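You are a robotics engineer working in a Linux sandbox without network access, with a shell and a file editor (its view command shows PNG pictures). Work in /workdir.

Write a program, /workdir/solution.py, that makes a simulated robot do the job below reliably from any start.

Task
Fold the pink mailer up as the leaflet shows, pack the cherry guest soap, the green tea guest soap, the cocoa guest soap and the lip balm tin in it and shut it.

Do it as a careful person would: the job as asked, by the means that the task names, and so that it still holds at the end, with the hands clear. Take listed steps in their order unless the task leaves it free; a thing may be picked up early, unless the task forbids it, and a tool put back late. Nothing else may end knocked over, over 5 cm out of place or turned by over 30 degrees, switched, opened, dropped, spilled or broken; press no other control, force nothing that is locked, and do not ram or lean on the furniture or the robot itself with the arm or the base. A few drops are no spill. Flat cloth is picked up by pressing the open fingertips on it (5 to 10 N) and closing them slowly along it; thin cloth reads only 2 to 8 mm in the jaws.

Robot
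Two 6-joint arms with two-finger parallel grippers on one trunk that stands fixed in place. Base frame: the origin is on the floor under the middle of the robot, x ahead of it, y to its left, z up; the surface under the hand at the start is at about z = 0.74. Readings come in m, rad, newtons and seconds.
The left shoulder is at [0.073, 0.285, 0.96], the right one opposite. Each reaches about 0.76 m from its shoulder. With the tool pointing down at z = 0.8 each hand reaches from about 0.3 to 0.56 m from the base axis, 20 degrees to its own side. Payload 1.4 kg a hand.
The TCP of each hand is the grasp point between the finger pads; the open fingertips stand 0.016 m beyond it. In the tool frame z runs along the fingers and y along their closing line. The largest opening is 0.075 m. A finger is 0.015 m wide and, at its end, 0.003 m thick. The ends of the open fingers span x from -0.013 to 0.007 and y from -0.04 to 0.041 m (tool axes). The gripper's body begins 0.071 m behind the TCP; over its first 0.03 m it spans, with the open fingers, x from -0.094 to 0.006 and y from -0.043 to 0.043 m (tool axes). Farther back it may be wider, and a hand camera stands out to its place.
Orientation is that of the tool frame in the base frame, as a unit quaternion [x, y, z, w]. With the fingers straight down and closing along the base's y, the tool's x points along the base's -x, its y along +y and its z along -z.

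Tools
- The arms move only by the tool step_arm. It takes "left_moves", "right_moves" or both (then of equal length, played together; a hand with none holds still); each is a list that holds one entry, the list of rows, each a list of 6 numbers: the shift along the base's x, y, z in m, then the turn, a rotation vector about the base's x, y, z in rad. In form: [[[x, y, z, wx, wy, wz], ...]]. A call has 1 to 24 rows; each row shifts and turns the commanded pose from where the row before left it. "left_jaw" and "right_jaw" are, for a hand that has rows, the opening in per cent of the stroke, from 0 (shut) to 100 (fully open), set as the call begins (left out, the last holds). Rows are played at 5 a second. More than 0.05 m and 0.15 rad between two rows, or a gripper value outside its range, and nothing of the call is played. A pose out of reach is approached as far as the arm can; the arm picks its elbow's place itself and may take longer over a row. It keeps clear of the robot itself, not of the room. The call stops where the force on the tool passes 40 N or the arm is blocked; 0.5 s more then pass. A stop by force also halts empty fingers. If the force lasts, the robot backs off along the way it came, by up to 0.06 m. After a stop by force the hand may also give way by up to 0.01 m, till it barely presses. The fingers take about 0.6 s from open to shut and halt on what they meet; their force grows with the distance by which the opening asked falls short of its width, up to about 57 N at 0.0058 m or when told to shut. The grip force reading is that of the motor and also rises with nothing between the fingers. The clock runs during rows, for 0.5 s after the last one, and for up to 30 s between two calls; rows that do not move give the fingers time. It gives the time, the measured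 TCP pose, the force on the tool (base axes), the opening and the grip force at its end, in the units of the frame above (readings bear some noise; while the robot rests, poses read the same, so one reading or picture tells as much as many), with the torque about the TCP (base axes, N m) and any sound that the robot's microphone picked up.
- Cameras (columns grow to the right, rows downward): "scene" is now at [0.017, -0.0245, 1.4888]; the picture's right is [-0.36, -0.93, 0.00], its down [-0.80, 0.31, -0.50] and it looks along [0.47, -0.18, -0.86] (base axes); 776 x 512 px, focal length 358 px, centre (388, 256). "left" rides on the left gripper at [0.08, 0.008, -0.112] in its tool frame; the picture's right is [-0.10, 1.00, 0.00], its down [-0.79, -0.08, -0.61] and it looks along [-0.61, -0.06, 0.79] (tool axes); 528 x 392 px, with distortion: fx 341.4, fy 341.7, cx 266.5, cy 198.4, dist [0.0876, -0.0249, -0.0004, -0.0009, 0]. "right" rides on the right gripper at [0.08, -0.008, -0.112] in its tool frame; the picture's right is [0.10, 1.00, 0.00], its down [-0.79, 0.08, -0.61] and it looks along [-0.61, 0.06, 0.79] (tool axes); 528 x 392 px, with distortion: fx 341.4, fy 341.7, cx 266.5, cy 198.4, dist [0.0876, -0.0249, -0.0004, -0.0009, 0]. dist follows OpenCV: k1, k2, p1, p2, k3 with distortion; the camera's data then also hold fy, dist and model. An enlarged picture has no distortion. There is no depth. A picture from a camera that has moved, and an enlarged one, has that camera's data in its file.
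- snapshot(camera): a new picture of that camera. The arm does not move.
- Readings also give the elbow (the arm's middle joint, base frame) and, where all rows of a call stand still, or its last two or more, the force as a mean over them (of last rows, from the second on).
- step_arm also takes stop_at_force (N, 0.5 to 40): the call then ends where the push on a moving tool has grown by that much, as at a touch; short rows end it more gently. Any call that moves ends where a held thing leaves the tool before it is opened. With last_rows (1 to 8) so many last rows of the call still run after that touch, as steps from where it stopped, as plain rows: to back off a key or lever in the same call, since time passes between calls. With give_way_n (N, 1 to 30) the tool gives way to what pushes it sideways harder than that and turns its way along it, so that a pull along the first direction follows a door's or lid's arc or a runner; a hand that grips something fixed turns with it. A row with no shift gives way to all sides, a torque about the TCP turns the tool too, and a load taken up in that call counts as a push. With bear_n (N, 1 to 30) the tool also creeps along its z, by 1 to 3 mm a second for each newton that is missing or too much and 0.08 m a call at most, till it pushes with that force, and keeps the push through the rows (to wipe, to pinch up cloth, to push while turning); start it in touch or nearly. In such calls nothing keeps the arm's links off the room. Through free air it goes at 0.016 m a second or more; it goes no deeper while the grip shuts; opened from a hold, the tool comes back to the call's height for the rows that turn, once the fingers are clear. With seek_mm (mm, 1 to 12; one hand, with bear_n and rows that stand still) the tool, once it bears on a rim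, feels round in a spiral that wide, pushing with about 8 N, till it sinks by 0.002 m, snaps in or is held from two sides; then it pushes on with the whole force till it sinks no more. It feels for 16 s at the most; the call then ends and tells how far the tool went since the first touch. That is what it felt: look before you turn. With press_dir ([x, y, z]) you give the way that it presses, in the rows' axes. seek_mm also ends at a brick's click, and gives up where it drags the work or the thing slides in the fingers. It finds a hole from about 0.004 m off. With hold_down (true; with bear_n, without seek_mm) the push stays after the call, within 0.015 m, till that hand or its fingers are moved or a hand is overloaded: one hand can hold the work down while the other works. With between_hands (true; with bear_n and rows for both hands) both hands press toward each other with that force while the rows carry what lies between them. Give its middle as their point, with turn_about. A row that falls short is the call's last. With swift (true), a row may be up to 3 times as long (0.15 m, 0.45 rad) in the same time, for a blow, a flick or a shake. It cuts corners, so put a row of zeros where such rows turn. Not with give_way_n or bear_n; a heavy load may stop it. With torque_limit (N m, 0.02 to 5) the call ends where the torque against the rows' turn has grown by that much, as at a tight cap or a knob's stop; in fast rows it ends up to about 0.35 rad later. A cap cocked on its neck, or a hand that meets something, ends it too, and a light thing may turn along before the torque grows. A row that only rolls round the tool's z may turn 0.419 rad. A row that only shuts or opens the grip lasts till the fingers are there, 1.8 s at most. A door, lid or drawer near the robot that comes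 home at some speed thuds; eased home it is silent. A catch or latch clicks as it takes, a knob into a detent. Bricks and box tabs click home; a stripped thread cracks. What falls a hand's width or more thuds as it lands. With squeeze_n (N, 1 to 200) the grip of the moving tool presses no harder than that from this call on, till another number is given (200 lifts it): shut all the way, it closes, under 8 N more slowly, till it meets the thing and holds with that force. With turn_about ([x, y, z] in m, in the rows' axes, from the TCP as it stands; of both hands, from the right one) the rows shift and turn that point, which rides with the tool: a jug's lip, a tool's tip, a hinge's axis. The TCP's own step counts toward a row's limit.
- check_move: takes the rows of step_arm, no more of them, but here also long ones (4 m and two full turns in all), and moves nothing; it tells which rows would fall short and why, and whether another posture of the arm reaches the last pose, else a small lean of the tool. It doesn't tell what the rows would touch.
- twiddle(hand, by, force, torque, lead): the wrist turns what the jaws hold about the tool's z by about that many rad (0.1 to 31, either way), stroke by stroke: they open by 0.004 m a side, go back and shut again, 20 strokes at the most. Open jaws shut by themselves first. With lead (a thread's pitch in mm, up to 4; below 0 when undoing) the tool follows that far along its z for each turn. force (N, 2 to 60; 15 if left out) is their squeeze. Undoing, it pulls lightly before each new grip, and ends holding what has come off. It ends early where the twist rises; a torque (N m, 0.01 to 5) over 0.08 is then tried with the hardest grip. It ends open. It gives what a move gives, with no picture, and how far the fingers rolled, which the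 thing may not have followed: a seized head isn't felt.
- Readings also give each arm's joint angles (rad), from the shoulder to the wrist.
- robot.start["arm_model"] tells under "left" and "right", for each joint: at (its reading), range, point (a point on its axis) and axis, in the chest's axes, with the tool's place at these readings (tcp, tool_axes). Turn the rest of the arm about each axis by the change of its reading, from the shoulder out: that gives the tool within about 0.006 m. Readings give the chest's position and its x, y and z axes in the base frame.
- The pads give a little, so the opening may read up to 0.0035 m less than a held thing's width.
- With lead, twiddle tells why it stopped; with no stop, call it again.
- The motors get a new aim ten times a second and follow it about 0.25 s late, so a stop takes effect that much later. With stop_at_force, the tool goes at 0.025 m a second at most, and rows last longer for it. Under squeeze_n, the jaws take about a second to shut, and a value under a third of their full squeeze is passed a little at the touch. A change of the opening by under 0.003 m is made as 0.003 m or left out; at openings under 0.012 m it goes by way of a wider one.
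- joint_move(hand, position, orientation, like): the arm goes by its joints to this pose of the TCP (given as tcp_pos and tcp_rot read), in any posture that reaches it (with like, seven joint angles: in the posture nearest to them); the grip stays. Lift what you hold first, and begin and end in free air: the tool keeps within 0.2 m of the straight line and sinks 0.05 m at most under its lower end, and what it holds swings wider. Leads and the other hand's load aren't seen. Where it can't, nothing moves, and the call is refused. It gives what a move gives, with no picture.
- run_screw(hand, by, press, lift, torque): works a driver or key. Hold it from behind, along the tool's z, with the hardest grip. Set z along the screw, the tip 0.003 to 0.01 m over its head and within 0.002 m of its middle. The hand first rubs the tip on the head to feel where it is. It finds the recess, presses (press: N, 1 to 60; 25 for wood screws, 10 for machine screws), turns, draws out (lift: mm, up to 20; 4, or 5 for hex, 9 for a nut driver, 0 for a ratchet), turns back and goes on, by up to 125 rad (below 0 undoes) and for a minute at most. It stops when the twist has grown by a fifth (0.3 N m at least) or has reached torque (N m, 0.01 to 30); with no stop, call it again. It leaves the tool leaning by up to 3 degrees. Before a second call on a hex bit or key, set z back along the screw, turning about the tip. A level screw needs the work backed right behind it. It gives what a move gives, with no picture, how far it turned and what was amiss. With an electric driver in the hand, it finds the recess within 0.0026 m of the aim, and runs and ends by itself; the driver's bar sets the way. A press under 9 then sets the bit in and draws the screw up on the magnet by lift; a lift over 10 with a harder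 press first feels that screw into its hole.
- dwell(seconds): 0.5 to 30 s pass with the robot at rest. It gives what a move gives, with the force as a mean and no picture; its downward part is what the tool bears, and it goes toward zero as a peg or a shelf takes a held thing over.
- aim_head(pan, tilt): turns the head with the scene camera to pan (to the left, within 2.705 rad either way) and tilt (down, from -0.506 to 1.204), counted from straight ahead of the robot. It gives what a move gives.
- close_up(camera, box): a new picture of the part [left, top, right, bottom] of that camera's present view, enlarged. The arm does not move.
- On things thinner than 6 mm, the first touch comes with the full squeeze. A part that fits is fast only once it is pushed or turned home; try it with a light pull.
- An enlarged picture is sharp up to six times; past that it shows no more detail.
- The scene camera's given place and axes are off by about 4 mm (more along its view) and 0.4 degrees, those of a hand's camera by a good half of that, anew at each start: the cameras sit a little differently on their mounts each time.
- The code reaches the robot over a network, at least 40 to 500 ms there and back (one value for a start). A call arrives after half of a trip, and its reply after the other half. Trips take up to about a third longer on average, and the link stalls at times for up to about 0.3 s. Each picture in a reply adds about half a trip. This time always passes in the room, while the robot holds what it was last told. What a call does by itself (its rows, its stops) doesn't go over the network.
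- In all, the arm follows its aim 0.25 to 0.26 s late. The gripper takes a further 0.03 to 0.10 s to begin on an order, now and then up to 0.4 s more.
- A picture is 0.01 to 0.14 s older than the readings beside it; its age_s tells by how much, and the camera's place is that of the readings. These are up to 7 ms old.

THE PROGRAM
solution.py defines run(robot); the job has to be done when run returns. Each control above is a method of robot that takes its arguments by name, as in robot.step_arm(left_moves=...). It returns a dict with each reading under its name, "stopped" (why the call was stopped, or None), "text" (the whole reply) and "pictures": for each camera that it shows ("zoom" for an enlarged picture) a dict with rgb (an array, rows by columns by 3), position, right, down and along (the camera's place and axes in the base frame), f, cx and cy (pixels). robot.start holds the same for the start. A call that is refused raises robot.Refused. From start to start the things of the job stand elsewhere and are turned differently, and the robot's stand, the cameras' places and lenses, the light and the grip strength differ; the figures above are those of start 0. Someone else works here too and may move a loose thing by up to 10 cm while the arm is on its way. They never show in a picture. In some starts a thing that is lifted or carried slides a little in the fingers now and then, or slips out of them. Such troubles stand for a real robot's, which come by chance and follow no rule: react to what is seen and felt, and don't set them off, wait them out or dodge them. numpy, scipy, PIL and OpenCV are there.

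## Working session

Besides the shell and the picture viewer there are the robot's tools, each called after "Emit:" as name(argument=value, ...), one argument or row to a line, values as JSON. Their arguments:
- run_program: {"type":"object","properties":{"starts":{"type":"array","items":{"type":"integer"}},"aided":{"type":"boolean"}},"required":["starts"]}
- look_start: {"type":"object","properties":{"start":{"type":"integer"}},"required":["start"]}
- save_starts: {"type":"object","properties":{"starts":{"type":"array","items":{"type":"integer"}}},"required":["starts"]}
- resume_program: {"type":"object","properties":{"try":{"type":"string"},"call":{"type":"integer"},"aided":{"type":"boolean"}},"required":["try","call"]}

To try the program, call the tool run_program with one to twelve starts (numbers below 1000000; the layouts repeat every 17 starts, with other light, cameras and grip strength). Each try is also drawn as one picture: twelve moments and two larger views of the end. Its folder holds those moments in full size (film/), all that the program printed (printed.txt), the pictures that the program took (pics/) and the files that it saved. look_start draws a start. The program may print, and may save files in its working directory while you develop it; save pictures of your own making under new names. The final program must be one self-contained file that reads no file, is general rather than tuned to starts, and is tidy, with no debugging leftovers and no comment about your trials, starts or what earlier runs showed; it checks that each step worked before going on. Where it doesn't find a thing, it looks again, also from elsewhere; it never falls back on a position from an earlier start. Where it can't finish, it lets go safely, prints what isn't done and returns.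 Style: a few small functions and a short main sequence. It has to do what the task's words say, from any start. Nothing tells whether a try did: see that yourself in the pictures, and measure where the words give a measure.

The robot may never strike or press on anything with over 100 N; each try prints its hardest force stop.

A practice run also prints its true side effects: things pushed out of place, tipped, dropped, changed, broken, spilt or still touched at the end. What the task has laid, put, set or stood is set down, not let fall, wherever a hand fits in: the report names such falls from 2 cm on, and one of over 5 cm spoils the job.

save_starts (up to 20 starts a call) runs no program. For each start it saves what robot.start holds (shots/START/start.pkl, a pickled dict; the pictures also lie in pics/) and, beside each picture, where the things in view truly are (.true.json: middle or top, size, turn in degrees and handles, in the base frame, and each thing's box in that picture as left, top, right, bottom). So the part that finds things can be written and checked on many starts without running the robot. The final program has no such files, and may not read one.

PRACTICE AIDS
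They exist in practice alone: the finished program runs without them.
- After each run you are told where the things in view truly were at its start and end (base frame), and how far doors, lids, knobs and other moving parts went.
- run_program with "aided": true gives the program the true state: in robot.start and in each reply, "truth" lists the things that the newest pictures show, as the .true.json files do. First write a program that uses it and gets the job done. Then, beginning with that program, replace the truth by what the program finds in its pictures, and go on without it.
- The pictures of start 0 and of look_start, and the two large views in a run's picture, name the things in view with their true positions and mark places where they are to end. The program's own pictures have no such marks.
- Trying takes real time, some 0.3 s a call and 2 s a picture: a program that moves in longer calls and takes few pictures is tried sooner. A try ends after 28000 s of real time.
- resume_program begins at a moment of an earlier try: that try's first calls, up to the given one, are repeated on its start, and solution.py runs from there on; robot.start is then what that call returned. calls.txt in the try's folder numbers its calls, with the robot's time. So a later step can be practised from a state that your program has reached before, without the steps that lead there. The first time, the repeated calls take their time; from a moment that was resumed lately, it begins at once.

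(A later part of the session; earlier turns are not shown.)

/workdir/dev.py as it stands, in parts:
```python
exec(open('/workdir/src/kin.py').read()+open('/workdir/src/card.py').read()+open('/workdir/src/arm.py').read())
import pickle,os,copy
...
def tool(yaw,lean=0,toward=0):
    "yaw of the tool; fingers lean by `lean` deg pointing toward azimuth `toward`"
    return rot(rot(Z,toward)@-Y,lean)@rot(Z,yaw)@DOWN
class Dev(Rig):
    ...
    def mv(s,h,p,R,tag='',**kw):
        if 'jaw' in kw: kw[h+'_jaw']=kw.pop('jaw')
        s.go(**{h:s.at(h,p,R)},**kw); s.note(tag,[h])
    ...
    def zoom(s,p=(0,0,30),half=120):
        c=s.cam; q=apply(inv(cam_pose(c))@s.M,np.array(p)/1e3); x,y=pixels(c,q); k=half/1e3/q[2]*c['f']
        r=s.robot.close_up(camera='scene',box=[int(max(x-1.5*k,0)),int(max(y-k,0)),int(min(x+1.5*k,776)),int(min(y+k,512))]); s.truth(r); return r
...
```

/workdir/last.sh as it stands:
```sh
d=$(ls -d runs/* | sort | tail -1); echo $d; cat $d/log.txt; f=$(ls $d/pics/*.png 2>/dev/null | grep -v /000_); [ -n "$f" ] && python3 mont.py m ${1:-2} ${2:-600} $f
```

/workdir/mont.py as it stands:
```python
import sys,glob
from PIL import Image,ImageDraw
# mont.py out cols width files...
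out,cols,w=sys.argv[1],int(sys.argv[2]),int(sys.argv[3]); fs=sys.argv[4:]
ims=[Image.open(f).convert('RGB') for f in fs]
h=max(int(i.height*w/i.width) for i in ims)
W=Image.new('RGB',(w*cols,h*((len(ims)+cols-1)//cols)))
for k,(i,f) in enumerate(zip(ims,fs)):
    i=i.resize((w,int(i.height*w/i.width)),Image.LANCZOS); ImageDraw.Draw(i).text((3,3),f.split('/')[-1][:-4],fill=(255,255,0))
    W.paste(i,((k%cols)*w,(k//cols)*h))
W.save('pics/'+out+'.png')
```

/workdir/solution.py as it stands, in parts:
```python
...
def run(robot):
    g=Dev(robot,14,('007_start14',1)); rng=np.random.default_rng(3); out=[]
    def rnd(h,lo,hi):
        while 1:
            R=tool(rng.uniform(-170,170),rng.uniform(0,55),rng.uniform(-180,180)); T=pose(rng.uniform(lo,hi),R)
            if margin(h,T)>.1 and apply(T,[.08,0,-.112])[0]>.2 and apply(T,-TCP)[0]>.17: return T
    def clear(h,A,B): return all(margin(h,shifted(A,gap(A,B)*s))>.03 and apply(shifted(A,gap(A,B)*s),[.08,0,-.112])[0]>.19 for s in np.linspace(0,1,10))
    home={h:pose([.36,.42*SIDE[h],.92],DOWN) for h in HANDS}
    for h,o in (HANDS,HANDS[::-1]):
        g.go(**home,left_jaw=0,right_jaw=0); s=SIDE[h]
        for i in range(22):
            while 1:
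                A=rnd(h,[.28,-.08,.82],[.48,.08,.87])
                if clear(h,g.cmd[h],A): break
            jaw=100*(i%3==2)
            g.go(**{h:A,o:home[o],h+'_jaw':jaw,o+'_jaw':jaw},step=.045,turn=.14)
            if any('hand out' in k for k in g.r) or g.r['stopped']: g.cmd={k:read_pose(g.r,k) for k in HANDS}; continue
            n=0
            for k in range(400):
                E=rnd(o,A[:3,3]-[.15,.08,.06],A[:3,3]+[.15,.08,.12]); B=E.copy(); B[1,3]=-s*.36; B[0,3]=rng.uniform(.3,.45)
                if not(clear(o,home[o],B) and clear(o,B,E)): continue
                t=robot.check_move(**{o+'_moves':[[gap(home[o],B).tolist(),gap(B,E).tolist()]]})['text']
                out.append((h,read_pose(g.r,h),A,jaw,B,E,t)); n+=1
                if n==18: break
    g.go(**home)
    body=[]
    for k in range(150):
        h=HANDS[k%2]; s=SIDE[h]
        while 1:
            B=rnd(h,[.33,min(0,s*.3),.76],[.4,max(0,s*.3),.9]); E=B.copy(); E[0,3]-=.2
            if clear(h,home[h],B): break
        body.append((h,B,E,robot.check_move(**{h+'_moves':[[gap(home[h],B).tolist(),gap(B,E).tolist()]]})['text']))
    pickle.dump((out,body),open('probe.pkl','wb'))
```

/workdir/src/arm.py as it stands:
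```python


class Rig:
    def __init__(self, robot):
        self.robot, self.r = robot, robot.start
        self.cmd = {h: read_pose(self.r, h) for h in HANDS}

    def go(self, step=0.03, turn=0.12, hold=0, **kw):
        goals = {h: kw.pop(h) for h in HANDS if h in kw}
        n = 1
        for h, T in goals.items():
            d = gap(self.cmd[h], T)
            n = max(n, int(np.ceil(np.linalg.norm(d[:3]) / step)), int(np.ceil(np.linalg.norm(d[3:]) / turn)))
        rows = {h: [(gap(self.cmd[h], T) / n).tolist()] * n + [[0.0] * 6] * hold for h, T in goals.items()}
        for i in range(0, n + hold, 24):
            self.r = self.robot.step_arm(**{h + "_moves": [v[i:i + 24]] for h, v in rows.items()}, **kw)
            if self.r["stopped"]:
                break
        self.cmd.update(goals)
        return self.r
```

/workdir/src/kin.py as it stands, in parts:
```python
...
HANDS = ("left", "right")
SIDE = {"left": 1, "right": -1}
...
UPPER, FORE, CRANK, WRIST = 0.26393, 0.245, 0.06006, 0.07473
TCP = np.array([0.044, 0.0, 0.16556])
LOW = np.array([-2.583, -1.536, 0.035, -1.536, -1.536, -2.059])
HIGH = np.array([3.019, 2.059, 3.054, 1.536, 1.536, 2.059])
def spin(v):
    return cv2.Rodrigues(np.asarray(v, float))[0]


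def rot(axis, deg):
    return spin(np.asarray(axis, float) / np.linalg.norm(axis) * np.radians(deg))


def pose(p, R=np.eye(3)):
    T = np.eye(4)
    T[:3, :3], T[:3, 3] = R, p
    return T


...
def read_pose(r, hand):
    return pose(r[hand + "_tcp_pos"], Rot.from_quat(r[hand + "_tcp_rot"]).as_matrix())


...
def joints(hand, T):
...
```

```bash
cd /workdir; cat > fitcol.py <<'E'
exec(open('src/kin.py').read())
import pickle,re
from scipy.optimize import least_squares
np.set_printoptions(precision=1,suppress=True,linewidth=200)
def frames(h,T):
    q=joints(h,T); s=SIDE[h]; R=spin(-s*q[0]*Z); p=np.array([.06,.3*s,.96])+R@X*.02
    R=R@spin(q[1]*Y); p=p+R@Z*UPPER; R=R@spin(q[2]*Y); p=p+R@[-CRANK,0,FORE]; F=pose(p,R); R=R@spin(q[3]*Y); L=pose(p+R@Z*WRIST,R)
    return np.array([T,L,F])
# frame, x,y,z,r, jaw sign
S=[(0,0,0,10,6,0),(0,-12,8,-22,18,1),(0,-12,8,-55,22,1),(0,-45,8,-55,22,1),(0,-80,8,-66,16,1),(0,-15,25,-85,20,0),(0,-73,25,-85,20,0),
   (0,-44,0,-115,32,0),(0,-44,0,-160,32,0),(0,80,0,-115,22,0),(0,35,0,-120,12,0),(1,-50,0,0,32,0),(1,-35,0,-35,30,0),(1,0,0,-75,38,0),(2,0,0,-55,32,0),(2,0,0,-110,32,0),(2,0,0,-170,34,0)]
S=np.array(S,float); S[0,5]=1; S[0,2]=1.5; pair=S[:,2]!=0
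def spheres(F,jaw,P):
    idx=np.r_[np.arange(len(S)),np.where(pair)[0]]; sg=np.r_[np.ones(len(S)),-np.ones(pair.sum())]
    c=np.repeat(P[idx,:3][None],len(F),0)/1e3; c[...,1]=(c[...,1]+S[idx,5]*jaw[:,None]*.000375)*sg
    G=F[:,S[idx,0].astype(int)]; return np.einsum('nsij,nsj->nsi',G[...,:3,:3],c)+G[...,:3,3],P[idx,3]/1e3
o,b=pickle.load(open('runs/010_start14/probe.pkl','rb')); A=[];B=[];J=[];K=[]
for h,Tr,Tc,jaw,Bp,E,t in o:
    oh=HANDS[h=='left']; m=re.search(r'short by ([\d.]+) m and ([\d.]+)',t); d=E[:3,3]-Bp[:3,3]; L=np.linalg.norm(d)
    sh=float(m[1]) if m else 0
    for back in (0,.02,.05):
        T=E.copy(); T[:3,3]-=d/L*(sh+back); A.append(frames(h,Tr)); B.append(frames(oh,T)); J.append(jaw); K.append(bool(m) and back==0)
A,B,J,K=map(np.array,(A,B,J,K))
def dist(P):
    a,r=spheres(A,J,P); c,_=spheres(B,J,P); return (np.linalg.norm(a[:,:,None]-c[:,None],axis=-1)-r[:,None]-r).reshape(len(A),-1).min(1)*1e3
d=dist(S[:,1:5]); print('init',np.percentile(d[K],[2,10,50,90,98]))
for j in (0,100): print(j,np.percentile(d[K&(J==j)],[2,10,50,90,98]))
def f(x):
    d=dist(S[:,1:5]+x[:-1].reshape(-1,4)*np.c_[np.ones(len(S)),pair,np.ones((len(S),2))])-x[-1]; return np.r_[np.where(K,d,np.minimum(d,0)),x[:-1]/4]
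r=least_squares(f,np.r_[np.zeros(S.shape[0]*4),np.median(d[K])],loss='soft_l1',f_scale=3,max_nfev=40,diff_step=None)
P=S[:,1:5]+r.x[:-1].reshape(-1,4); d=dist(P); print(r.x[-1],np.percentile(d[K],[0,2,10,50,90,98,100])); print(np.c_[S[:,0],P,S[:,5]].round().astype(int).tolist())
F=[];
for h,Bp,E,t in b:
    m=re.search(r"body; short by ([\d.]+)",t)
    if m: T=E.copy(); T[0,3]+=float(m[1]); F.append(frames(h,T))
c,rr=spheres(np.array(F),np.zeros(len(F))+0,P)
def db(x):
    lo=np.array([-1,-1,x[1]]);hi=np.array([x[0],1,x[2]]); return (np.linalg.norm(np.maximum(0,np.maximum(lo-c,c-hi)),axis=-1)-rr).min(1)*1e3-x[3]*1e3
r=least_squares(db,[.14,.85,.9,.01],loss='soft_l1'); print(r.x*1e3,np.percentile(r.fun,[0,10,50,90,100]))
E
time python3 fitcol.py
```

```text
init [-30.6 -20.4   8.8  26.6  33.6]
0 [-30.7 -19.8   9.8  27.   34.5]
100 [-30.6 -21.7   5.5  25.5  32.6]
-11.242568578362036 [-25.5 -21.5 -16.5 -10.9  -4.1  -0.2   9.3]
[[0, 20, 1, 18, 13, 1], [0, -16, 15, -16, 6, 1], [0, -5, 32, -50, 9, 1], [0, -51, 2, -59, 9, 1], [0, -99, 23, -57, 8, 1], [0, -14, 44, -88, 9, 0], [0, -89, 34, -80, 15, 0], [0, -39, 0, -143, 32, 0], [0, -45, 0, -165, 38, 0], [0, 89, 0, -118, 16, 0], [0, 45, 0, -125, 11, 0], [1, -71, 0, 1, 38, 0], [1, -70, 0, -30, 35, 0], [1, -6, 0, -71, 54, 0], [2, 13, 0, -44, 38, 0], [2, 3, 0, -113, 36, 0], [2, -5, 0, -216, 78, 0]]
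[193.9 799.4 899.4 -14.3] [-24.2  -1.6  -0.1   5.3  15. ]
real	2m34.237s
user	2m22.675s
sys	0m14.257s
```

```bash
cd /workdir; python3 - <<'E'
import pickle,re,numpy as np
o,b=pickle.load(open('runs/010_start14/probe.pkl','rb'))
v=[]
for h,Tr,Tc,jaw,B,E,t in o:
    m=re.search(r'short by ([\d.]+) m and ([\d.]+)',t)
    if m: L=np.linalg.norm(E[:3,3]-B[:3,3]); v.append((L,float(m[1]),float(m[2])))
v=np.array(v); print(v[:8])
for st in (.05,.04,.03,.025,.02,.01):
    s=v[:,0]/np.ceil(v[:,0]/st); print(st,np.abs(np.mean(np.exp(2j*np.pi*v[:,1]/s))).round(2))
print(sorted(float(re.search(r'short by ([\d.]+)',x[-1])[1]) for x in b if 'body' in x[-1])[::4])
E
```

```text
[[0.31007113 0.044      0.        ]
 [0.38074617 0.172      0.        ]
 [0.38239043 0.239      0.        ]
 [0.3336386  0.247      0.        ]
 [0.34586451 0.136      0.        ]
 [0.33952607 0.063      0.        ]
 [0.29247176 0.102      0.        ]
 [0.33752668 0.203      0.        ]]
0.05 0.03
0.04 0.04
0.03 0.03
0.025 0.04
0.02 0.01
0.01 0.04
[0.004, 0.008, 0.008, 0.014, 0.016, 0.021, 0.024, 0.027, 0.03, 0.032, 0.033, 0.035, 0.039, 0.043, 0.046, 0.057, 0.065, 0.074, 0.082, 0.092, 0.115, 0.127, 0.134, 0.154]
```

```bash
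cd /workdir; python3 - <<'E'
exec(open('fitcol.py').read().split("d=dist(S[:,1:5]); print('init'")[0])
P=S[:,1:5]; idx=np.r_[np.arange(len(S)),np.where(pair)[0]]
grp=np.array(['fin']*5+['body']*2+['cyl']*2+['cam']*2+['j5']*2+['j4']+['fore']*3)[idx]
a,r=spheres(A[K],J[K],P); c,_=spheres(B[K],J[K],P); D=(np.linalg.norm(a[:,:,None]-c[:,None],axis=-1)-r[:,None]-r)*1e3
G=list(dict.fromkeys(grp)); import itertools
for g1,g2 in itertools.combinations_with_replacement(G,2):
    d=np.minimum(D[:,grp==g1][:,:,grp==g2].min((1,2)),D[:,grp==g2][:,:,grp==g1].min((1,2))); near=d<=D.min((1,2))+1e-6
    if near.sum(): print(g1,g2,near.sum(),np.percentile(d[near],[0,10,50,90,100]))
E
```

```text
fin fin 66 [-36.4 -24.9 -10.8  16.8  29.6]
fin body 83 [-34.6 -20.4  -0.7  20.3  35.4]
fin cyl 6 [-25.2 -17.9   6.2  14.8  16.8]
fin cam 30 [-30.6 -26.3  -4.3  24.1  40.8]
fin j5 60 [-2.6  5.4 17.8 25.  31.9]
body body 30 [-33.5 -29.7  -5.5  15.1  29.3]
body cyl 3 [24.9 24.9 25.1 28.7 29.6]
body cam 26 [-32.6 -28.3 -16.8   8.5  17.6]
body j5 73 [-7.2  5.3 19.4 27.  35.1]
body j4 3 [17.2 19.  25.9 26.3 26.4]
cyl cam 39 [-45.7 -28.5 -13.2   0.8  15.9]
cyl j5 17 [10.6 15.8 21.6 31.9 34.1]
cyl fore 1 [26.2 26.2 26.2 26.2 26.2]
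cam cam 5 [-27.6 -23.2  -7.8  16.6  30.6]
cam j5 67 [-17.1 -11.8   4.4  19.   29.2]
cam j4 3 [-3.9 -1.6  7.5 11.8 12.8]
j5 j5 51 [ 7.8 15.4 23.4 32.9 37.7]
j5 j4 15 [23.7 24.9 32.  35.1 37.3]
j5 fore 4 [21.1 22.4 27.2 39.1 43.5]
j4 fore 1 [10.4 10.4 10.4 10.4 10.4]
```

```bash
cd /workdir; cat > fitcol2.py <<'E'
exec(open('fitcol.py').read().split("d=dist(S[:,1:5]); print('init'")[0])
A,B,J=A[K],B[K],J[K]
def run(S0,label):
    S0=np.array(S0,float); fr=S0[:,0].astype(int); n=len(S0); P=S0[:,1:5].copy()
    RA,pA,RB,pB=A[:,fr,:3,:3],A[:,fr,:3,3]*1e3,B[:,fr,:3,:3],B[:,fr,:3,3]*1e3
    def ev(x):
        P=x.reshape(n,4); a=np.einsum('nsij,sj->nsi',RA,P[:,:3])+pA; b=np.einsum('nsij,sj->nsi',RB,P[:,:3])+pB
        V=a[:,:,None]-b[:,None]; L=np.linalg.norm(V,axis=-1); D=(L-P[:,3][:,None]-P[:,3]).reshape(len(a),-1); k=D.argmin(1); i,j=k//n,k%n; m=np.arange(len(a))
        u=V[m,i,j]/L[m,i,j][:,None]; G=np.zeros((len(a),n,4)); G[m,i,:3]+=np.einsum('ni,nij->nj',u,RA[m,i]); G[m,j,:3]-=np.einsum('ni,nij->nj',u,RB[m,j]); G[m,i,3]-=1; G[m,j,3]-=1
        return D[m,k],G.reshape(len(a),-1),i,j
    x0=P.ravel()
    r=least_squares(lambda x:np.r_[ev(x)[0],(x-x0)/10],x0,lambda x:np.vstack([ev(x)[1],np.eye(4*n)/10]),loss='soft_l1',f_scale=2,max_nfev=80)
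    d,_,i,j=ev(r.x); print(label,np.percentile(d,[0,2,10,50,90,98,100])); print('  ',np.c_[fr,r.x.reshape(n,4),np.bincount(np.r_[i,j],minlength=n)].round().astype(int).tolist()); return d,i,j
arm=[(1,-50,0,0,42),(1,-35,0,-35,40),(1,0,0,-75,48),(2,0,0,-55,42),(2,0,0,-110,42),(0,-44,0,-115,42),(0,-44,0,-160,42)]
body=[(0,x,y,-85,28) for x in(-15,-73) for y in(-25,25)]
fin=[(0,0,0,10,14),(0,-12,0,-22,25)]+[(0,x,y,-58,25) for x in(-12,-45,-80) for y in(-10,10)]
cam=[(0,80,0,-115,30),(0,35,0,-120,20)]
if __name__=='__main__':
  run(arm,'arm');run(arm+body,'arm body');run(arm+body+cam,'arm body cam');run(arm+body+fin,'arm body fin');run(arm+body+fin+cam,'all')
E
time python3 fitcol2.py
```

```text
Traceback (most recent call last):
  File "/workdir/fitcol2.py", line 19, in <module>
    run(arm,'arm');run(arm+body,'arm body');run(arm+body+cam,'arm body cam');run(arm+body+fin,'arm body fin');run(arm+body+fin+cam,'all')
    ~~~^^^^^^^^^^^
  File "/workdir/fitcol2.py", line 12, in run
    r=least_squares(lambda x:np.r_[ev(x)[0],(x-x0)/10],x0,lambda x:np.vstack([ev(x)[1],np.eye(4*n)/10]),loss='soft_l1',f_scale=2,max_nfev=80)
  File "/workdir/fitcol2.py", line 12, in <lambda>
    r=least_squares(lambda x:np.r_[ev(x)[0],(x-x0)/10],x0,lambda x:np.vstack([ev(x)[1],np.eye(4*n)/10]),loss='soft_l1',f_scale=2,max_nfev=80)
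                                   ~~^^^
  File "/workdir/fitcol2.py", line 7, in ev
    P=x.reshape(n,4); a=np.einsum('nsij,sj->nsi',RA,P[:,:3])+pA; b=np.einsum('nsij,sj->nsi',RB,P[:,:3])+pB
                        ~~~~~~~~~~~~~~~~~~~~~~~~~~~~~~~~~~~~^~~
ValueError: operands could not be broadcast together with shapes (583,7,3) (7,583,3) 

real	0m0.796s
user	0m0.932s
sys	0m0.068s
```

```bash
cd /workdir; sed -i 's/A\[:,fr,:3,:3\],A\[:,fr,:3,3\]\*1e3,B\[:,fr,:3,:3\],B\[:,fr,:3,3\]\*1e3/A[:,fr][...,:3,:3],A[:,fr][...,:3,3]*1e3,B[:,fr][...,:3,:3],B[:,fr][...,:3,3]*1e3/' fitcol2.py; time python3 fitcol2.py
```

```text
arm [-76.1 -28.9 -15.1   0.   24.9  62.1  83.4]
   [[1, -79, 1, -6, 34, 604], [1, -9, 3, -38, 34, 41], [1, -8, 0, -84, 44, 88], [2, 22, 6, -63, 27, 8], [2, -6, -6, -242, 86, 11], [0, -32, -3, -84, 55, 404], [0, -38, 1, -178, 23, 10]]
arm body [-24.5 -14.4  -8.5   0.1  10.5  24.7  61.4]
   [[1, -74, 2, -4, 34, 577], [1, -7, 1, -27, 38, 66], [1, -7, 1, -75, 47, 121], [2, -7, 2, -60, 43, 11], [2, -5, -5, -237, 85, 12], [0, -43, -23, -175, 11, 10], [0, -39, -2, -150, 28, 51], [0, 50, -51, -62, 11, 41], [0, 82, 6, -124, 15, 103], [0, -82, -48, -63, 15, 66], [0, -83, 33, -72, 19, 108]]
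arm body cam [-20.9 -13.2  -7.2  -0.1   8.   17.5  33. ]
   [[1, -73, 0, 2, 32, 443], [1, -74, 1, -30, 27, 134], [1, -7, 2, -69, 47, 139], [2, -8, -4, -52, 36, 5], [2, 1, 19, -144, 50, 10], [0, -16, -16, -122, 0, 1], [0, -43, -3, -161, 32, 92], [0, -6, -71, -58, 2, 28], [0, -17, 52, -72, 10, 43], [0, -93, -35, -68, 11, 62], [0, -85, 29, -70, 16, 86], [0, 83, 1, -123, 15, 114], [0, 20, -5, -92, 2, 9]]
arm body fin [-23.1 -14.1  -7.1  -0.1   8.2  14.5  34.4]
   [[1, -73, 1, -5, 34, 530], [1, -46, 7, -32, 26, 30], [1, -6, 2, -72, 46, 107], [2, 9, -4, -61, 32, 7], [2, 6, 22, -152, 41, 2], [0, -53, 2, -148, 22, 37], [0, -42, 1, -179, 32, 54], [0, 2, -45, -84, 12, 36], [0, 84, 3, -123, 14, 109], [0, -89, -61, -60, 4, 42], [0, -97, 45, -70, 7, 53], [0, 28, -13, 19, 24, 41], [0, -15, -1, -26, -8, 0], [0, -13, 2, -72, -2, 0], [0, -20, 12, -74, -4, 0], [0, -19, -19, -43, 6, 14], [0, -16, 53, -88, 5, 27], [0, -101, -9, -85, 10, 57], [0, -48, 30, -30, 9, 20]]
all [-22.6 -11.9  -5.7  -0.1   8.   16.9  31.3]
   [[1, -73, 0, 1, 32, 410], [1, -73, 1, -31, 28, 144], [1, -7, 1, -72, 47, 126], [2, -13, 5, -50, 43, 7], [2, 7, 19, -129, 42, 9], [0, -17, -11, -116, 6, 2], [0, -44, -2, -164, 33, 87], [0, 1, -51, -85, 9, 32], [0, -17, 56, -83, 5, 28], [0, -76, -50, -76, -3, 9], [0, -92, 38, -73, 9, 57], [0, 8, -22, 21, 19, 29], [0, -18, -6, -17, 3, 2], [0, -25, -11, -56, 8, 10], [0, -15, 20, -63, 4, 2], [0, -36, -1, -65, -2, 0], [0, -64, 17, -76, 1, 0], [0, -94, -29, -67, 11, 58], [0, -86, 20, -58, 11, 31], [0, 85, 1, -125, 14, 103], [0, 47, 5, -121, 8, 20]]
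real	0m6.421s
user	0m10.861s
sys	0m0.895s
```

```bash
cd /workdir
python3 - <<'E'
s=open('solution.py').read()
s=s.replace("""                out.append((h,read_pose(g.r,h),A,jaw,B,E,t)); n+=1
""","""                E,t=fine(o,B,E,t); out.append((h,read_pose(g.r,h),A,jaw,B,E,t)); n+=1
""").replace("""    for h,o in (HANDS""","""    def fine(o,B,E,t):
        m=re.search(r'row 2: the arm would meet.*?short by ([\\d.]+)',t)
        if not m: return E,t
        u=E[:3,3]-B[:3,3]; u/=np.linalg.norm(u); S=E.copy(); S[:3,3]-=u*(float(m[1])+.01)
        t2=robot.check_move(**{o+'_moves':[[gap(home[o],B).tolist(),gap(B,S).tolist()]+[list(u*.003)+[0,0,0]]*22]})['text']
        m=re.search(r'\\(row (\\d+): the arm would meet',t2)
        if not m or int(m[1])<3: return E,'?'+t+t2
        S[:3,3]+=u*.003*(int(m[1])-2.5)
        return S,'body; short by 0.0 m and 0.0 | %s'%m[1]
    for h,o in (HANDS""").replace("""        body.append((h,B,E,robot.check_move(**{h+'_moves':[[gap(home[h],B).tolist(),gap(B,E).tolist()]]})['text']))""","""        body.append((h,B,*fine(h,B,E,robot.check_move(**{h+'_moves':[[gap(home[h],B).tolist(),gap(B,E).tolist()]]})['text'])))""")
s=s.replace("R=tool(rng.uniform(-170,170),rng.uniform(0,55),rng.uniform(-180,180))","R=tool(rng.uniform(-170,170),rng.uniform(0,55),-SIDE[h]*45+rng.normal(0,70))").replace('range(22)','range(30)').replace("default_rng(3)","default_rng(4)")
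open('solution.py','w').write(s)
E
```

```text
(no output)
```

Emit:
resume_program(
  try="runs/007_start14",
  call=1,
)

```text
start 14: the program ran to its end; ended at 431 s after 2132 calls; force stops 0; side effects: none; picture: runs/011_start14/film.png
truly, at the start (base frame, m): pink mailer middle [0.412, -0.109, 0.741], turned -109.0 degrees; cherry guest soap middle [0.509, 0.232, 0.757], turned 64.0 degrees; pink mailer inside top [0.416, -0.11, 0.743], turned -109.0 degrees; green tea guest soap middle [0.419, 0.276, 0.757], turned 64.0 degrees; cocoa guest soap middle [0.371, -0.4, 0.757], turned -90.0 degrees; lip balm tin middle [0.471, -0.4, 0.757], turned -90.0 degrees; pink mailer right outer wall middle [0.367, -0.236, 0.741], turned to 0.0 degrees (shut 90.0, open 0.0); pink mailer right wall top middle [0.356, -0.269, 0.741], turned to 0.0 degrees (shut 90.0, open 0.0); pink mailer right inner wall middle [0.344, -0.302, 0.741], turned to 0.0 degrees (shut 90.0, open 0.0); pink mailer right back ear middle [0.458, -0.261, 0.741], turned to 0.0 degrees (shut 90.0, open 0.0); pink mailer right front ear middle [0.28, -0.199, 0.741], turned to -0.0 degrees (shut 90.0, open 0.0); sample board middle [0.421, -0.4, 0.744], turned -90.0 degrees; pink mailer back wall middle [0.502, -0.14, 0.741], turned to -0.0 degrees (shut 90.0, open 0.0); pink mailer front wall middle [0.322, -0.077, 0.741], turned to 0.0 degrees (shut 90.0, open 0.0); pink mailer right lid wing middle [0.554, -0.281, 0.741], turned to 0.0 degrees (shut 90.0, open 0.0); pink mailer left front ear middle [0.365, 0.044, 0.741], turned to -0.0 degrees (shut 90.0, open 0.0)
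truly, at the end (base frame, m): pink mailer middle [0.412, -0.109, 0.741], turned -109.0 degrees; cherry guest soap middle [0.509, 0.232, 0.757], turned 64.0 degrees; pink mailer inside top [0.416, -0.11, 0.743], turned -109.0 degrees; green tea guest soap middle [0.419, 0.276, 0.757], turned 64.0 degrees; cocoa guest soap middle [0.371, -0.4, 0.757], turned -90.0 degrees; lip balm tin middle [0.471, -0.4, 0.757], turned -90.0 degrees; sample board middle [0.421, -0.4, 0.744], turned -90.0 degrees; pink mailer right inner wall middle [0.344, -0.302, 0.741], turned to 0.0 degrees (shut 90.0, open 0.0); pink mailer right wall top middle [0.356, -0.269, 0.741], turned to 0.0 degrees (shut 90.0, open 0.0); pink mailer right outer wall middle [0.367, -0.236, 0.741], turned to 0.0 degrees (shut 90.0, open 0.0); pink mailer right back ear middle [0.458, -0.261, 0.741], turned to 0.0 degrees (shut 90.0, open 0.0); order board middle [0.464, 0.254, 0.744], turned 64.0 degrees; pink mailer right front ear middle [0.28, -0.199, 0.741], turned to -0.0 degrees (shut 90.0, open 0.0); pink mailer right lid wing middle [0.554, -0.281, 0.741], turned to 0.0 degrees (shut 90.0, open 0.0); pink mailer back wall middle [0.502, -0.14, 0.741], turned to -0.0 degrees (shut 90.0, open 0.0); pink mailer lid middle [0.591, -0.171, 0.741], turned to 0.0 degrees (shut 90.0, open 0.0)
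truly, parts that move: pink mailer right outer wall turns from 90 (shut) to 0 (open) degrees: 0 at the start, 0 to 0 on the way, 0 at the end; pink mailer right wall top turns from 90 (shut) to 0 (open) degrees: 0 at the start, 0 to 0 on the way, 0 at the end; pink mailer right inner wall turns from 90 (shut) to 0 (open) degrees: 0 at the start, 0 to 0 on the way, 0 at the end; pink mailer right back ear turns from 90 (shut) to 0 (open) degrees: 0 at the start, 0 to 0 on the way, 0 at the end; pink mailer right front ear turns from 90 (shut) to 0 (open) degrees: -0 at the start, -0 to -0 on the way, -0 at the end; pink mailer back wall turns from 90 (shut) to 0 (open) degrees: -0 at the start, -0 to -0 on the way, -0 at the end; pink mailer front wall turns from 90 (shut) to 0 (open) degrees: 0 at the start, 0 to 0 on the way, 0 at the end; pink mailer right lid wing turns from 90 (shut) to 0 (open) degrees: 0 at the start, 0 to 0 on the way, 0 at the end
```

```bash
cd /workdir; sed -i "s#runs/010_start14#runs/011_start14#; s/^for h,Tr,Tc,jaw,Bp,E,t in o:/for h,Tr,Tc,jaw,Bp,E,t in [x for x in o if x[-1][0]!='?']:/" fitcol.py; python3 - <<'E'
import pickle,re,collections
o,b=pickle.load(open('runs/011_start14/probe.pkl','rb'))
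print(collections.Counter(x[-1][-3:] if '|' in x[-1] else x[-1][:3] for x in o).most_common())
E
python3 fitcol2.py | tail -2
```

```text
[('| 7', 377), ('eve', 368), ('| 8', 162), ('| 6', 128), ('| 9', 28), ('| 5', 10), (' 10', 3), ('?le', 2), (' 11', 1), (' 15', 1)]
all [-15.8 -10.   -6.    0.    6.8  17.8  35.2]
   [[1, -72, 0, 1, 30, 504], [1, -68, 1, -25, 30, 169], [1, -3, 0, -72, 49, 140], [2, 13, -7, -59, 31, 9], [2, -2, -14, -171, 51, 11], [0, -47, -4, -115, 7, 7], [0, -45, 1, -161, 32, 78], [0, -10, -38, -74, 10, 45], [0, -26, 61, -77, 5, 30], [0, -85, -41, -82, 8, 54], [0, -94, 17, -100, 10, 67], [0, 3, -27, 29, 12, 26], [0, -26, 23, -15, 11, 26], [0, 20, 0, -56, 8, 22], [0, -10, 20, -68, 7, 9], [0, -44, -14, -52, 2, 2], [0, -53, 22, -60, 3, 6], [0, -94, -21, -59, 5, 26], [0, -86, 28, -52, 8, 53], [0, 91, 1, -125, 10, 118], [0, 40, 0, -127, 4, 18]]
```

```bash
cd /workdir; python3 - <<'E'
exec(open('fitcol2.py').read().split("if __name__")[0])
A0,B0=A,B
for j in (0,100):
    A,B=A0[J==j],B0[J==j]
    fin2=[(0,x,y+np.sign(y)*j*.375,z,r) for x,y,z,r in[(0,1,10,10),(0,-1,10,10),(-12,1,-22,20),(-12,-1,-22,20)]+[(x,y,-62,20) for x in(-12,-45,-80) for y in(-10,10)]]
    run([(1,-73,0,0,32),(1,-70,0,-28,30),(1,-5,0,-72,47)]+arm[3:]+body+fin2+cam,str(j))
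E
```

```text
0 [-21.3  -8.7  -5.2  -0.    6.   11.5  38.2]
   [[1, -73, -1, 4, 28, 300], [1, -72, -2, -22, 28, 140], [1, -6, -2, -72, 49, 104], [2, 9, -5, -31, 36, 10], [2, 4, -9, -145, 45, 14], [0, -20, 17, -119, 2, 1], [0, -45, 3, -161, 32, 54], [0, -19, -18, -82, 2, 0], [0, -28, 48, -91, 5, 15], [0, -81, -14, -123, 7, 18], [0, -80, 40, -84, 8, 31], [0, 1, -5, 25, 8, 7], [0, 1, -3, 11, -1, 1], [0, 12, 5, -28, 11, 8], [0, -13, 3, -5, 6, 9], [0, -13, -32, -72, 12, 24], [0, -23, 7, -53, -1, 1], [0, -43, -11, -79, 1, 1], [0, -47, 12, -60, -3, 0], [0, -86, -34, -57, 10, 36], [0, -99, 10, -74, 9, 47], [0, 64, -14, -117, -35, 0], [0, 90, 2, -123, 10, 81]]
100 [-11.   -6.7  -3.8   0.1   4.7   7.9  19.1]
   [[1, -71, -1, 6, 30, 148], [1, -71, 1, -25, 29, 56], [1, -3, 0, -67, 47, 43], [2, -4, 3, -37, 38, 6], [2, 0, 2, -112, 29, 2], [0, -36, 8, -118, 1, 1], [0, -45, -2, -160, 30, 26], [0, -12, -18, -90, 2, 3], [0, -8, 25, -105, 1, 4], [0, -88, -30, -86, 7, 10], [0, -95, 16, -88, 11, 24], [0, 2, 43, 14, 11, 13], [0, 5, -33, 18, 10, 11], [0, -2, 24, -28, 4, 7], [0, 4, -33, -23, 5, 5], [0, -4, -47, -58, 4, 10], [0, -19, 41, -73, 5, 6], [0, -42, -70, -68, 5, 15], [0, -42, 60, -72, 7, 12], [0, -86, -54, -56, 11, 36], [0, -83, 55, -58, 12, 36], [0, 81, -1, -123, -54, 0], [0, 94, 1, -125, 9, 44]]
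```

```bash
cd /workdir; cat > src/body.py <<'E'


# Spheres that cover an arm: frame (0 tool, 1 wrist link, 2 forearm), x, y, z, radius in mm, and
# whether the sphere rides on a finger. Those with a y have a twin on the other side.
BALLS = [(0, 0, 1, 11, 5, 1), (0, -1, 2, 1, 7, 1), (0, -4, 2, -10, 9, 1), (0, -17, 2, -10, 6, 1), (0, -3, 3, -26, 9, 1),
         (0, -16, 3, -26, 9, 1), (0, -30, 3, -24, 7, 1), (0, -4, 6, -44, 11, 1), (0, -24, 6, -44, 11, 1), (0, -46, 6, -42, 10, 1),
         (0, -6, 10, -64, 13, 1), (0, -35, 10, -62, 13, 1), (0, -62, 10, -60, 13, 1), (0, -85, 12, -63, 13, 1),
         (0, -10, 30, -84, 15, 0), (0, -44, 30, -84, 15, 0), (0, -82, 30, -85, 15, 0), (0, -10, 0, -84, 15, 0), (0, -84, 0, -95, 20, 0),
         (0, -44, 0, -118, 31, 0), (0, -45, 0, -161, 33, 0), (0, 84, 0, -121, 20, 0), (0, 45, 0, -124, 10, 0), (0, 10, 0, -124, 10, 0),
         (1, -73, 0, 3, 30, 0), (1, -71, 0, -24, 30, 0), (1, -5, 0, -71, 49, 0),
         (2, 0, 0, -50, 38, 0), (2, 0, 0, -110, 37, 0), (2, 0, 0, -170, 40, 0)]
BALLS = np.array(BALLS + [(f, x, -y, z, r, -j) for f, x, y, z, r, j in BALLS if y], float)
RADII = BALLS[:, 4] / 1000
ON_TIP = (BALLS[:, 5] != 0) & (BALLS[:, 3] > -15)


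def turns(axis, a):
    """Rotation matrices about a coordinate axis, for an array of angles."""
    R = np.zeros(np.shape(a) + (3, 3))
    i, j = (axis + 1) % 3, (axis + 2) % 3
    R[..., axis, axis] = 1
    R[..., i, i] = R[..., j, j] = np.cos(a)
    R[..., j, i] = np.sin(a)
    R[..., i, j] = -np.sin(a)
    return R


def posture(hand, T, opening=0.0):
    """For an array of tool poses: the slack to the joints' ends (rad) and the centres of the arm's spheres."""
    s, R = SIDE[hand], T[..., :3, :3]
    W = T[..., :3, 3] - R @ TCP
    w = W - [0.06, 0.3 * s, 0.96]
    yaw = np.arctan2(w[..., 1], w[..., 0])
    R1 = turns(2, yaw)
    z = np.einsum("...ji,...j->...i", R1, R[..., 2])
    pitch = np.arctan2(z[..., 0], z[..., 2]) % (2 * np.pi)
    R4 = R1 @ turns(1, pitch)
    L = np.swapaxes(R4, -1, -2) @ R
    r, h = np.hypot(w[..., 0], w[..., 1]) - 0.02 - WRIST * np.sin(pitch), w[..., 2] - WRIST * np.cos(pitch)
    fore = np.hypot(FORE, CRANK)
    c = (r * r + h * h - UPPER ** 2 - fore ** 2) / (2 * UPPER * fore)
    bend = np.arccos(np.clip(c, -1, 1))
    q2 = np.arctan2(r, h) - np.arctan2(fore * np.sin(bend), UPPER + fore * np.cos(bend))
    q3 = bend + np.arctan2(CRANK, FORE)
    q = np.stack([-s * yaw, q2, q3, pitch - q2 - q3, -s * np.arctan2(-L[..., 1, 2], L[..., 2, 2]),
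                  -s * np.arctan2(-L[..., 0, 1], L[..., 0, 0])], -1)
    slack = np.minimum(np.minimum(q - LOW, HIGH - q).min(-1), (0.96 - c) * 2)
    local = BALLS[:, 1:4] / 1000 + np.outer(BALLS[:, 5], Y) * opening / 2
    centres = np.zeros(yaw.shape + (len(BALLS), 3))
    for k, (Rk, pk) in enumerate(((R, T[..., :3, 3]), (R4, W), (R1 @ turns(1, q2 + q3), W - WRIST * R4[..., 2]))):
        centres[..., BALLS[:, 0] == k, :] = local[BALLS[:, 0] == k] @ np.swapaxes(Rk, -1, -2) + pk[..., None, :]
    return slack, centres


def shelf_gap(centres):
    d = np.maximum(0, np.maximum([-1, -0.52, 0.83] - centres, centres - [0.18, 0.52, 0.9]))
    return (np.linalg.norm(d, axis=-1) - RADII).min(-1)


def arm_gap(a, b):
    d = (a * a).sum(-1)[..., :, None] + (b * b).sum(-1)[..., None, :] - 2 * a @ np.swapaxes(b, -1, -2)
    return (np.sqrt(np.maximum(d, 0)) - RADII[:, None] - RADII).min((-1, -2))
E
sed -i "s#open('/workdir/src/arm.py').read())#open('/workdir/src/body.py').read()+open('/workdir/src/arm.py').read())#" dev.py
python3 - <<'E'
exec(open('dev.py').read())
import re
o,b=pickle.load(open('runs/011_start14/probe.pkl','rb')); d=[]
for h,Tr,Tc,jaw,B,E,t in o:
    if '|' in t: d.append(arm_gap(posture(h,Tr,jaw*.00075)[1],posture(HANDS[h=='left'],E,jaw*.00075)[1]))
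print(np.percentile(d,[0,2,10,50,90,98,100])*1e3)
C=np.array([posture(h,E,.075)[1] for h,B,E,t in b if '|' in t])
from scipy.optimize import least_squares
f=lambda x:(np.linalg.norm(np.maximum(0,np.maximum([-1,-1,x[1]]-C,C-[x[0],1,x[2]])),axis=-1)-RADII).min(-1)*1e3
r=least_squares(f,[.18,.83,.9],loss='soft_l1'); print(r.x*1e3,np.percentile(r.fun,[0,10,50,90,100]))
M=pose([.412,-.109,.74],rot(Z,-19))
def P(p,R): return M@pose(np.array(p)/1e3,R)@pose([0,0,-.016])
for H in [(-10,30,-10),(-30,30,-50),(-60,35,-60),(0,30,-60),(30,30,-60),(-120,35,-70)]:
  for R in [(90,25,0),(90,25,60),(0,25,45),(-70,25,40)]:
    s1,a=posture('left',P((25,60,3),tool(*H))); s2,c=posture('right',P((-127,-70,0),tool(*R))); s3,e=posture('right',P((-35,-70,55),tool(*R)))
    print(H,R,'%.2f %.2f gap %.0f %.0f shelf %.0f'%(s1,s2,arm_gap(a,c)*1e3,arm_gap(a,e)*1e3,shelf_gap(c)*1e3))
E
```

```text
[-38.3 -26.2 -19.9  -6.5   2.7   7.9  44.3]
[199.2 865.9 851.7] [-18.2  -5.4   0.    8.9  27.3]
(-10, 30, -10) (90, 25, 0) 1.13 0.68 gap 45 -27 shelf -13
(-10, 30, -10) (90, 25, 60) 1.13 0.36 gap 69 47 shelf 3
(-10, 30, -10) (0, 25, 45) 1.13 0.32 gap 87 76 shelf -20
(-10, 30, -10) (-70, 25, 40) 1.13 -0.07 gap 115 68 shelf -12
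(-30, 30, -50) (90, 25, 0) 0.99 0.68 gap 108 21 shelf -13
(-30, 30, -50) (90, 25, 60) 0.99 0.36 gap 117 76 shelf 3
(-30, 30, -50) (0, 25, 45) 0.99 0.32 gap 130 98 shelf -20
(-30, 30, -50) (-70, 25, 40) 0.99 -0.07 gap 173 113 shelf -12
(-60, 35, -60) (90, 25, 0) 1.12 0.68 gap 102 22 shelf -13
(-60, 35, -60) (90, 25, 60) 1.12 0.36 gap 114 51 shelf 3
(-60, 35, -60) (0, 25, 45) 1.12 0.32 gap 111 89 shelf -20
(-60, 35, -60) (-70, 25, 40) 1.12 -0.07 gap 157 109 shelf -12
(0, 30, -60) (90, 25, 0) 0.78 0.68 gap 80 56 shelf -13
(0, 30, -60) (90, 25, 60) 0.78 0.36 gap 109 95 shelf 3
(0, 30, -60) (0, 25, 45) 0.78 0.32 gap 147 136 shelf -20
(0, 30, -60) (-70, 25, 40) 0.78 -0.07 gap 146 132 shelf -12
(30, 30, -60) (90, 25, 0) 0.89 0.68 gap 56 29 shelf -13
(30, 30, -60) (90, 25, 60) 0.89 0.36 gap 80 70 shelf 3
(30, 30, -60) (0, 25, 45) 0.89 0.32 gap 118 120 shelf -20
(30, 30, -60) (-70, 25, 40) 0.89 -0.07 gap 122 91 shelf -12
(-120, 35, -70) (90, 25, 0) 0.39 0.68 gap 64 12 shelf -13
(-120, 35, -70) (90, 25, 60) 0.39 0.36 gap 82 47 shelf 3
(-120, 35, -70) (0, 25, 45) 0.39 0.32 gap 96 91 shelf -20
(-120, 35, -70) (-70, 25, 40) 0.39 -0.07 gap 135 88 shelf -12
```

```bash
cd /workdir; sed -i 's/np.maximum(\[-1, -0.52, 0.83\] - centres, centres - \[0.18, 0.52, 0.9\])/np.maximum([-1, -0.52, 0.84] - centres, centres - [0.19, 0.52, 0.895])/' src/body.py; cat > solution.py <<'E'
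exec(open('/workdir/dev.py').read())
def run(robot):
    g=Dev(robot,14,('007_start14',1))
    H=tool(-30,30,-50)
    g.mv("left",(25,60,60),H,jaw=0)
    R=tool(90,22,50)
    g.mv('right',(-140,-40,60),R,jaw=0)
    for z in (12,5,2,-1,-4,-7): g.mv('left',(25,60,z),H,'down',step=.01)
    for z in (12,5,2,0,-2): g.mv('right',(-140,-40,z),R,'down',step=.01)
    g.zoom((-100,-20,10),50)
    for u in (-132,-128,-125,-122): g.mv('right',(u,-40,0),R,'in',step=.003)
    g.zoom((-100,-20,10),50)
    for a in (3,6,10,15,20,30,40):
        g.mv('right',(-64-58*np.cos(np.radians(a)),-40,58*np.sin(np.radians(a))),R,f'arc{a}',step=.003)
        if a in(10,40): g.zoom((-100,-20,10),50)
E
```

```text
(no output)
```

Emit:
resume_program(
  try="runs/007_start14",
  call=1,
  aided=true,
)

```text
start 14: the program ran to its end; ended at 30 s after 28 calls; force stops 0; side effects: mailer is still touched; picture: runs/012_start14/film.png
truly, at the start (base frame, m): pink mailer middle [0.412, -0.109, 0.741], turned -109.0 degrees; cherry guest soap middle [0.509, 0.232, 0.757], turned 64.0 degrees; pink mailer inside top [0.416, -0.11, 0.743], turned -109.0 degrees; green tea guest soap middle [0.419, 0.276, 0.757], turned 64.0 degrees; cocoa guest soap middle [0.371, -0.4, 0.757], turned -90.0 degrees; lip balm tin middle [0.471, -0.4, 0.757], turned -90.0 degrees; pink mailer right outer wall middle [0.367, -0.236, 0.741], turned to 0.0 degrees (shut 90.0, open 0.0); pink mailer right wall top middle [0.356, -0.269, 0.741], turned to 0.0 degrees (shut 90.0, open 0.0); pink mailer right inner wall middle [0.344, -0.302, 0.741], turned to 0.0 degrees (shut 90.0, open 0.0); pink mailer right back ear middle [0.458, -0.261, 0.741], turned to 0.0 degrees (shut 90.0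, open 0.0); pink mailer right front ear middle [0.28, -0.199, 0.741], turned to -0.0 degrees (shut 90.0, open 0.0); sample board middle [0.421, -0.4, 0.744], turned -90.0 degrees; pink mailer back wall middle [0.502, -0.14, 0.741], turned to -0.0 degrees (shut 90.0, open 0.0); pink mailer front wall middle [0.322, -0.077, 0.741], turned to 0.0 degrees (shut 90.0, open 0.0); pink mailer right lid wing middle [0.554, -0.281, 0.741], turned to 0.0 degrees (shut 90.0, open 0.0); pink mailer left front ear middle [0.365, 0.044, 0.741], turned to -0.0 degrees (shut 90.0, open 0.0)
truly, at the end (base frame, m): pink mailer middle [0.415, -0.111, 0.741], turned -108.0 degrees; cherry guest soap middle [0.509, 0.232, 0.757], turned 64.0 degrees; pink mailer inside top [0.418, -0.112, 0.743], turned -108.0 degrees; green tea guest soap middle [0.419, 0.276, 0.757], turned 64.0 degrees; cocoa guest soap middle [0.371, -0.4, 0.757], turned -90.0 degrees; lip balm tin middle [0.471, -0.4, 0.757], turned -90.0 degrees; pink mailer front wall middle [0.324, -0.081, 0.742], turned to 0.0 degrees (shut 90.0, open 0.0); pink mailer left outer wall middle [0.457, 0.017, 0.742], turned to 0.0 degrees (shut 90.0, open 0.0); pink mailer right front ear middle [0.285, -0.203, 0.742], turned to 0.0 degrees (shut 90.0, open 0.0); pink mailer back wall middle [0.505, -0.141, 0.741], turned to -0.0 degrees (shut 90.0, open 0.0); pink mailer left back ear middle [0.545, -0.019, 0.742], turned to 0.0 degrees (shut 90.0, open 0.0); pink mailer left wall top middle [0.468, 0.05, 0.742], turned to -0.0 degrees (shut 90.0, open 0.0); pink mailer left front ear middle [0.366, 0.041, 0.742], turned to 0.0 degrees (shut 90.0, open 0.0); pink mailer left inner wall middle [0.479, 0.083, 0.742], turned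 to -0.0 degrees (shut 90.0, open 0.0); pink mailer right outer wall middle [0.372, -0.239, 0.741], turned to -0.0 degrees (shut 90.0, open 0.0); pink mailer right wall top middle [0.361, -0.272, 0.741], turned to -0.0 degrees (shut 90.0, open 0.0)
truly, parts that move: pink mailer right outer wall turns from 90 (shut) to 0 (open) degrees: 0 at the start, 0 to 0 on the way, -0 at the end; pink mailer right wall top turns from 90 (shut) to 0 (open) degrees: 0 at the start, 0 to 0 on the way, -0 at the end; pink mailer right inner wall turns from 90 (shut) to 0 (open) degrees: 0 at the start, 0 to 0 on the way, 0 at the end; pink mailer right back ear turns from 90 (shut) to 0 (open) degrees: 0 at the start, 0 to 0 on the way, 0 at the end; pink mailer right front ear turns from 90 (shut) to 0 (open) degrees: -0 at the start, -0 to -0 on the way, 0 at the end; pink mailer back wall turns from 90 (shut) to 0 (open) degrees: -0 at the start, -0 to -0 on the way, -0 at the end; pink mailer front wall turns from 90 (shut) to 0 (open) degrees: 0 at the start, 0 to 0 on the way, 0 at the end; pink mailer right lid wing turns from 90 (shut) to 0 (open) degrees: 0 at the start, 0 to 0 on the way, 0 at the end
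```

```bash
cd /workdir; sh last.sh
```

```text
runs/012_start14
2  l[20.3 60.4 64.3] F[-3.9  0.9  1. ]  M[0.412, -0.109, 0.741]-109.0,0
3  r[-140.5  -39.3   63.3] F[1.7 2.9 1.3] 
4 down l[28.9 57.4 21.9] F[ 0.2 -0.8  1.8] 
5 down l[27.9 58.1 13.6] F[-3.7  1.7  2.5] 
6 down l[27.4 58.2 10.1] F[-0.2  1.   1. ] 
7 down l[26.7 58.6  5.4] F[-1.2  0.1  1.7] 
8 down l[28.5 57.8  5.1] F[-2.1  0.9  1.9] 
9 down l[28.7 57.5  4.9] F[-1.5 -0.5  2.5] 
10 down r[-141.   -37.    16.7] F[ 0.2 -1.6  2.2] 
11 down r[-140.7  -37.6    9.9] F[0.1 0.4 3.5] 
12 down r[-141.   -37.3    5.8] F[0.2 0.6 2.1] 
13 down r[-140.3  -37.3    3.6] F[ 0.5 -0.   0.8] 
14 down r[-140.2  -36.5    2.5] F[-0.5  0.   2. ] 
16 in r[-133.7  -39.9    2.1] F[-1.6 -1.4  1.7] 
17 in r[-130.9  -41.3    2. ] F[-1.7 -1.9  1. ] 
18 in r[-127.7  -41.7    1.8] F[-3.4 -4.5  2.7] 
19 in r[-127.7  -41.3    1.5] F[-2.  -2.2 -0.2]  M[0.413, -0.11, 0.741]-109.0,0
21 arc3 r[-127.2  -42.1    1.7] F[-0.5  2.1 -2.4]  M[0.414, -0.111, 0.742]-109.0,0
22 arc6 r[-127.3  -41.5    2.1] F[-0.7  2.5 -3.8]  M[0.414, -0.111, 0.741]-108.0,0
23 arc10 r[-124.5  -39.7    8.1] F[-0.9  0.3 -1.7]  M[0.415, -0.111, 0.741]-108.0,0
25 arc15 r[-123.5  -42.7   10.7] F[ 0.1  1.3 -4.1] 
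26 arc20 r[-121.8  -43.4   15.5] F[-1.1  0.3 -3.7] 
27 arc30 r[-117.1  -43.2   24.1] F[-0.2 -0.9 -2.5] 
28 arc40 r[-111.9  -43.2   32.8] F[-2.2 -1.6 -1.7] 
```

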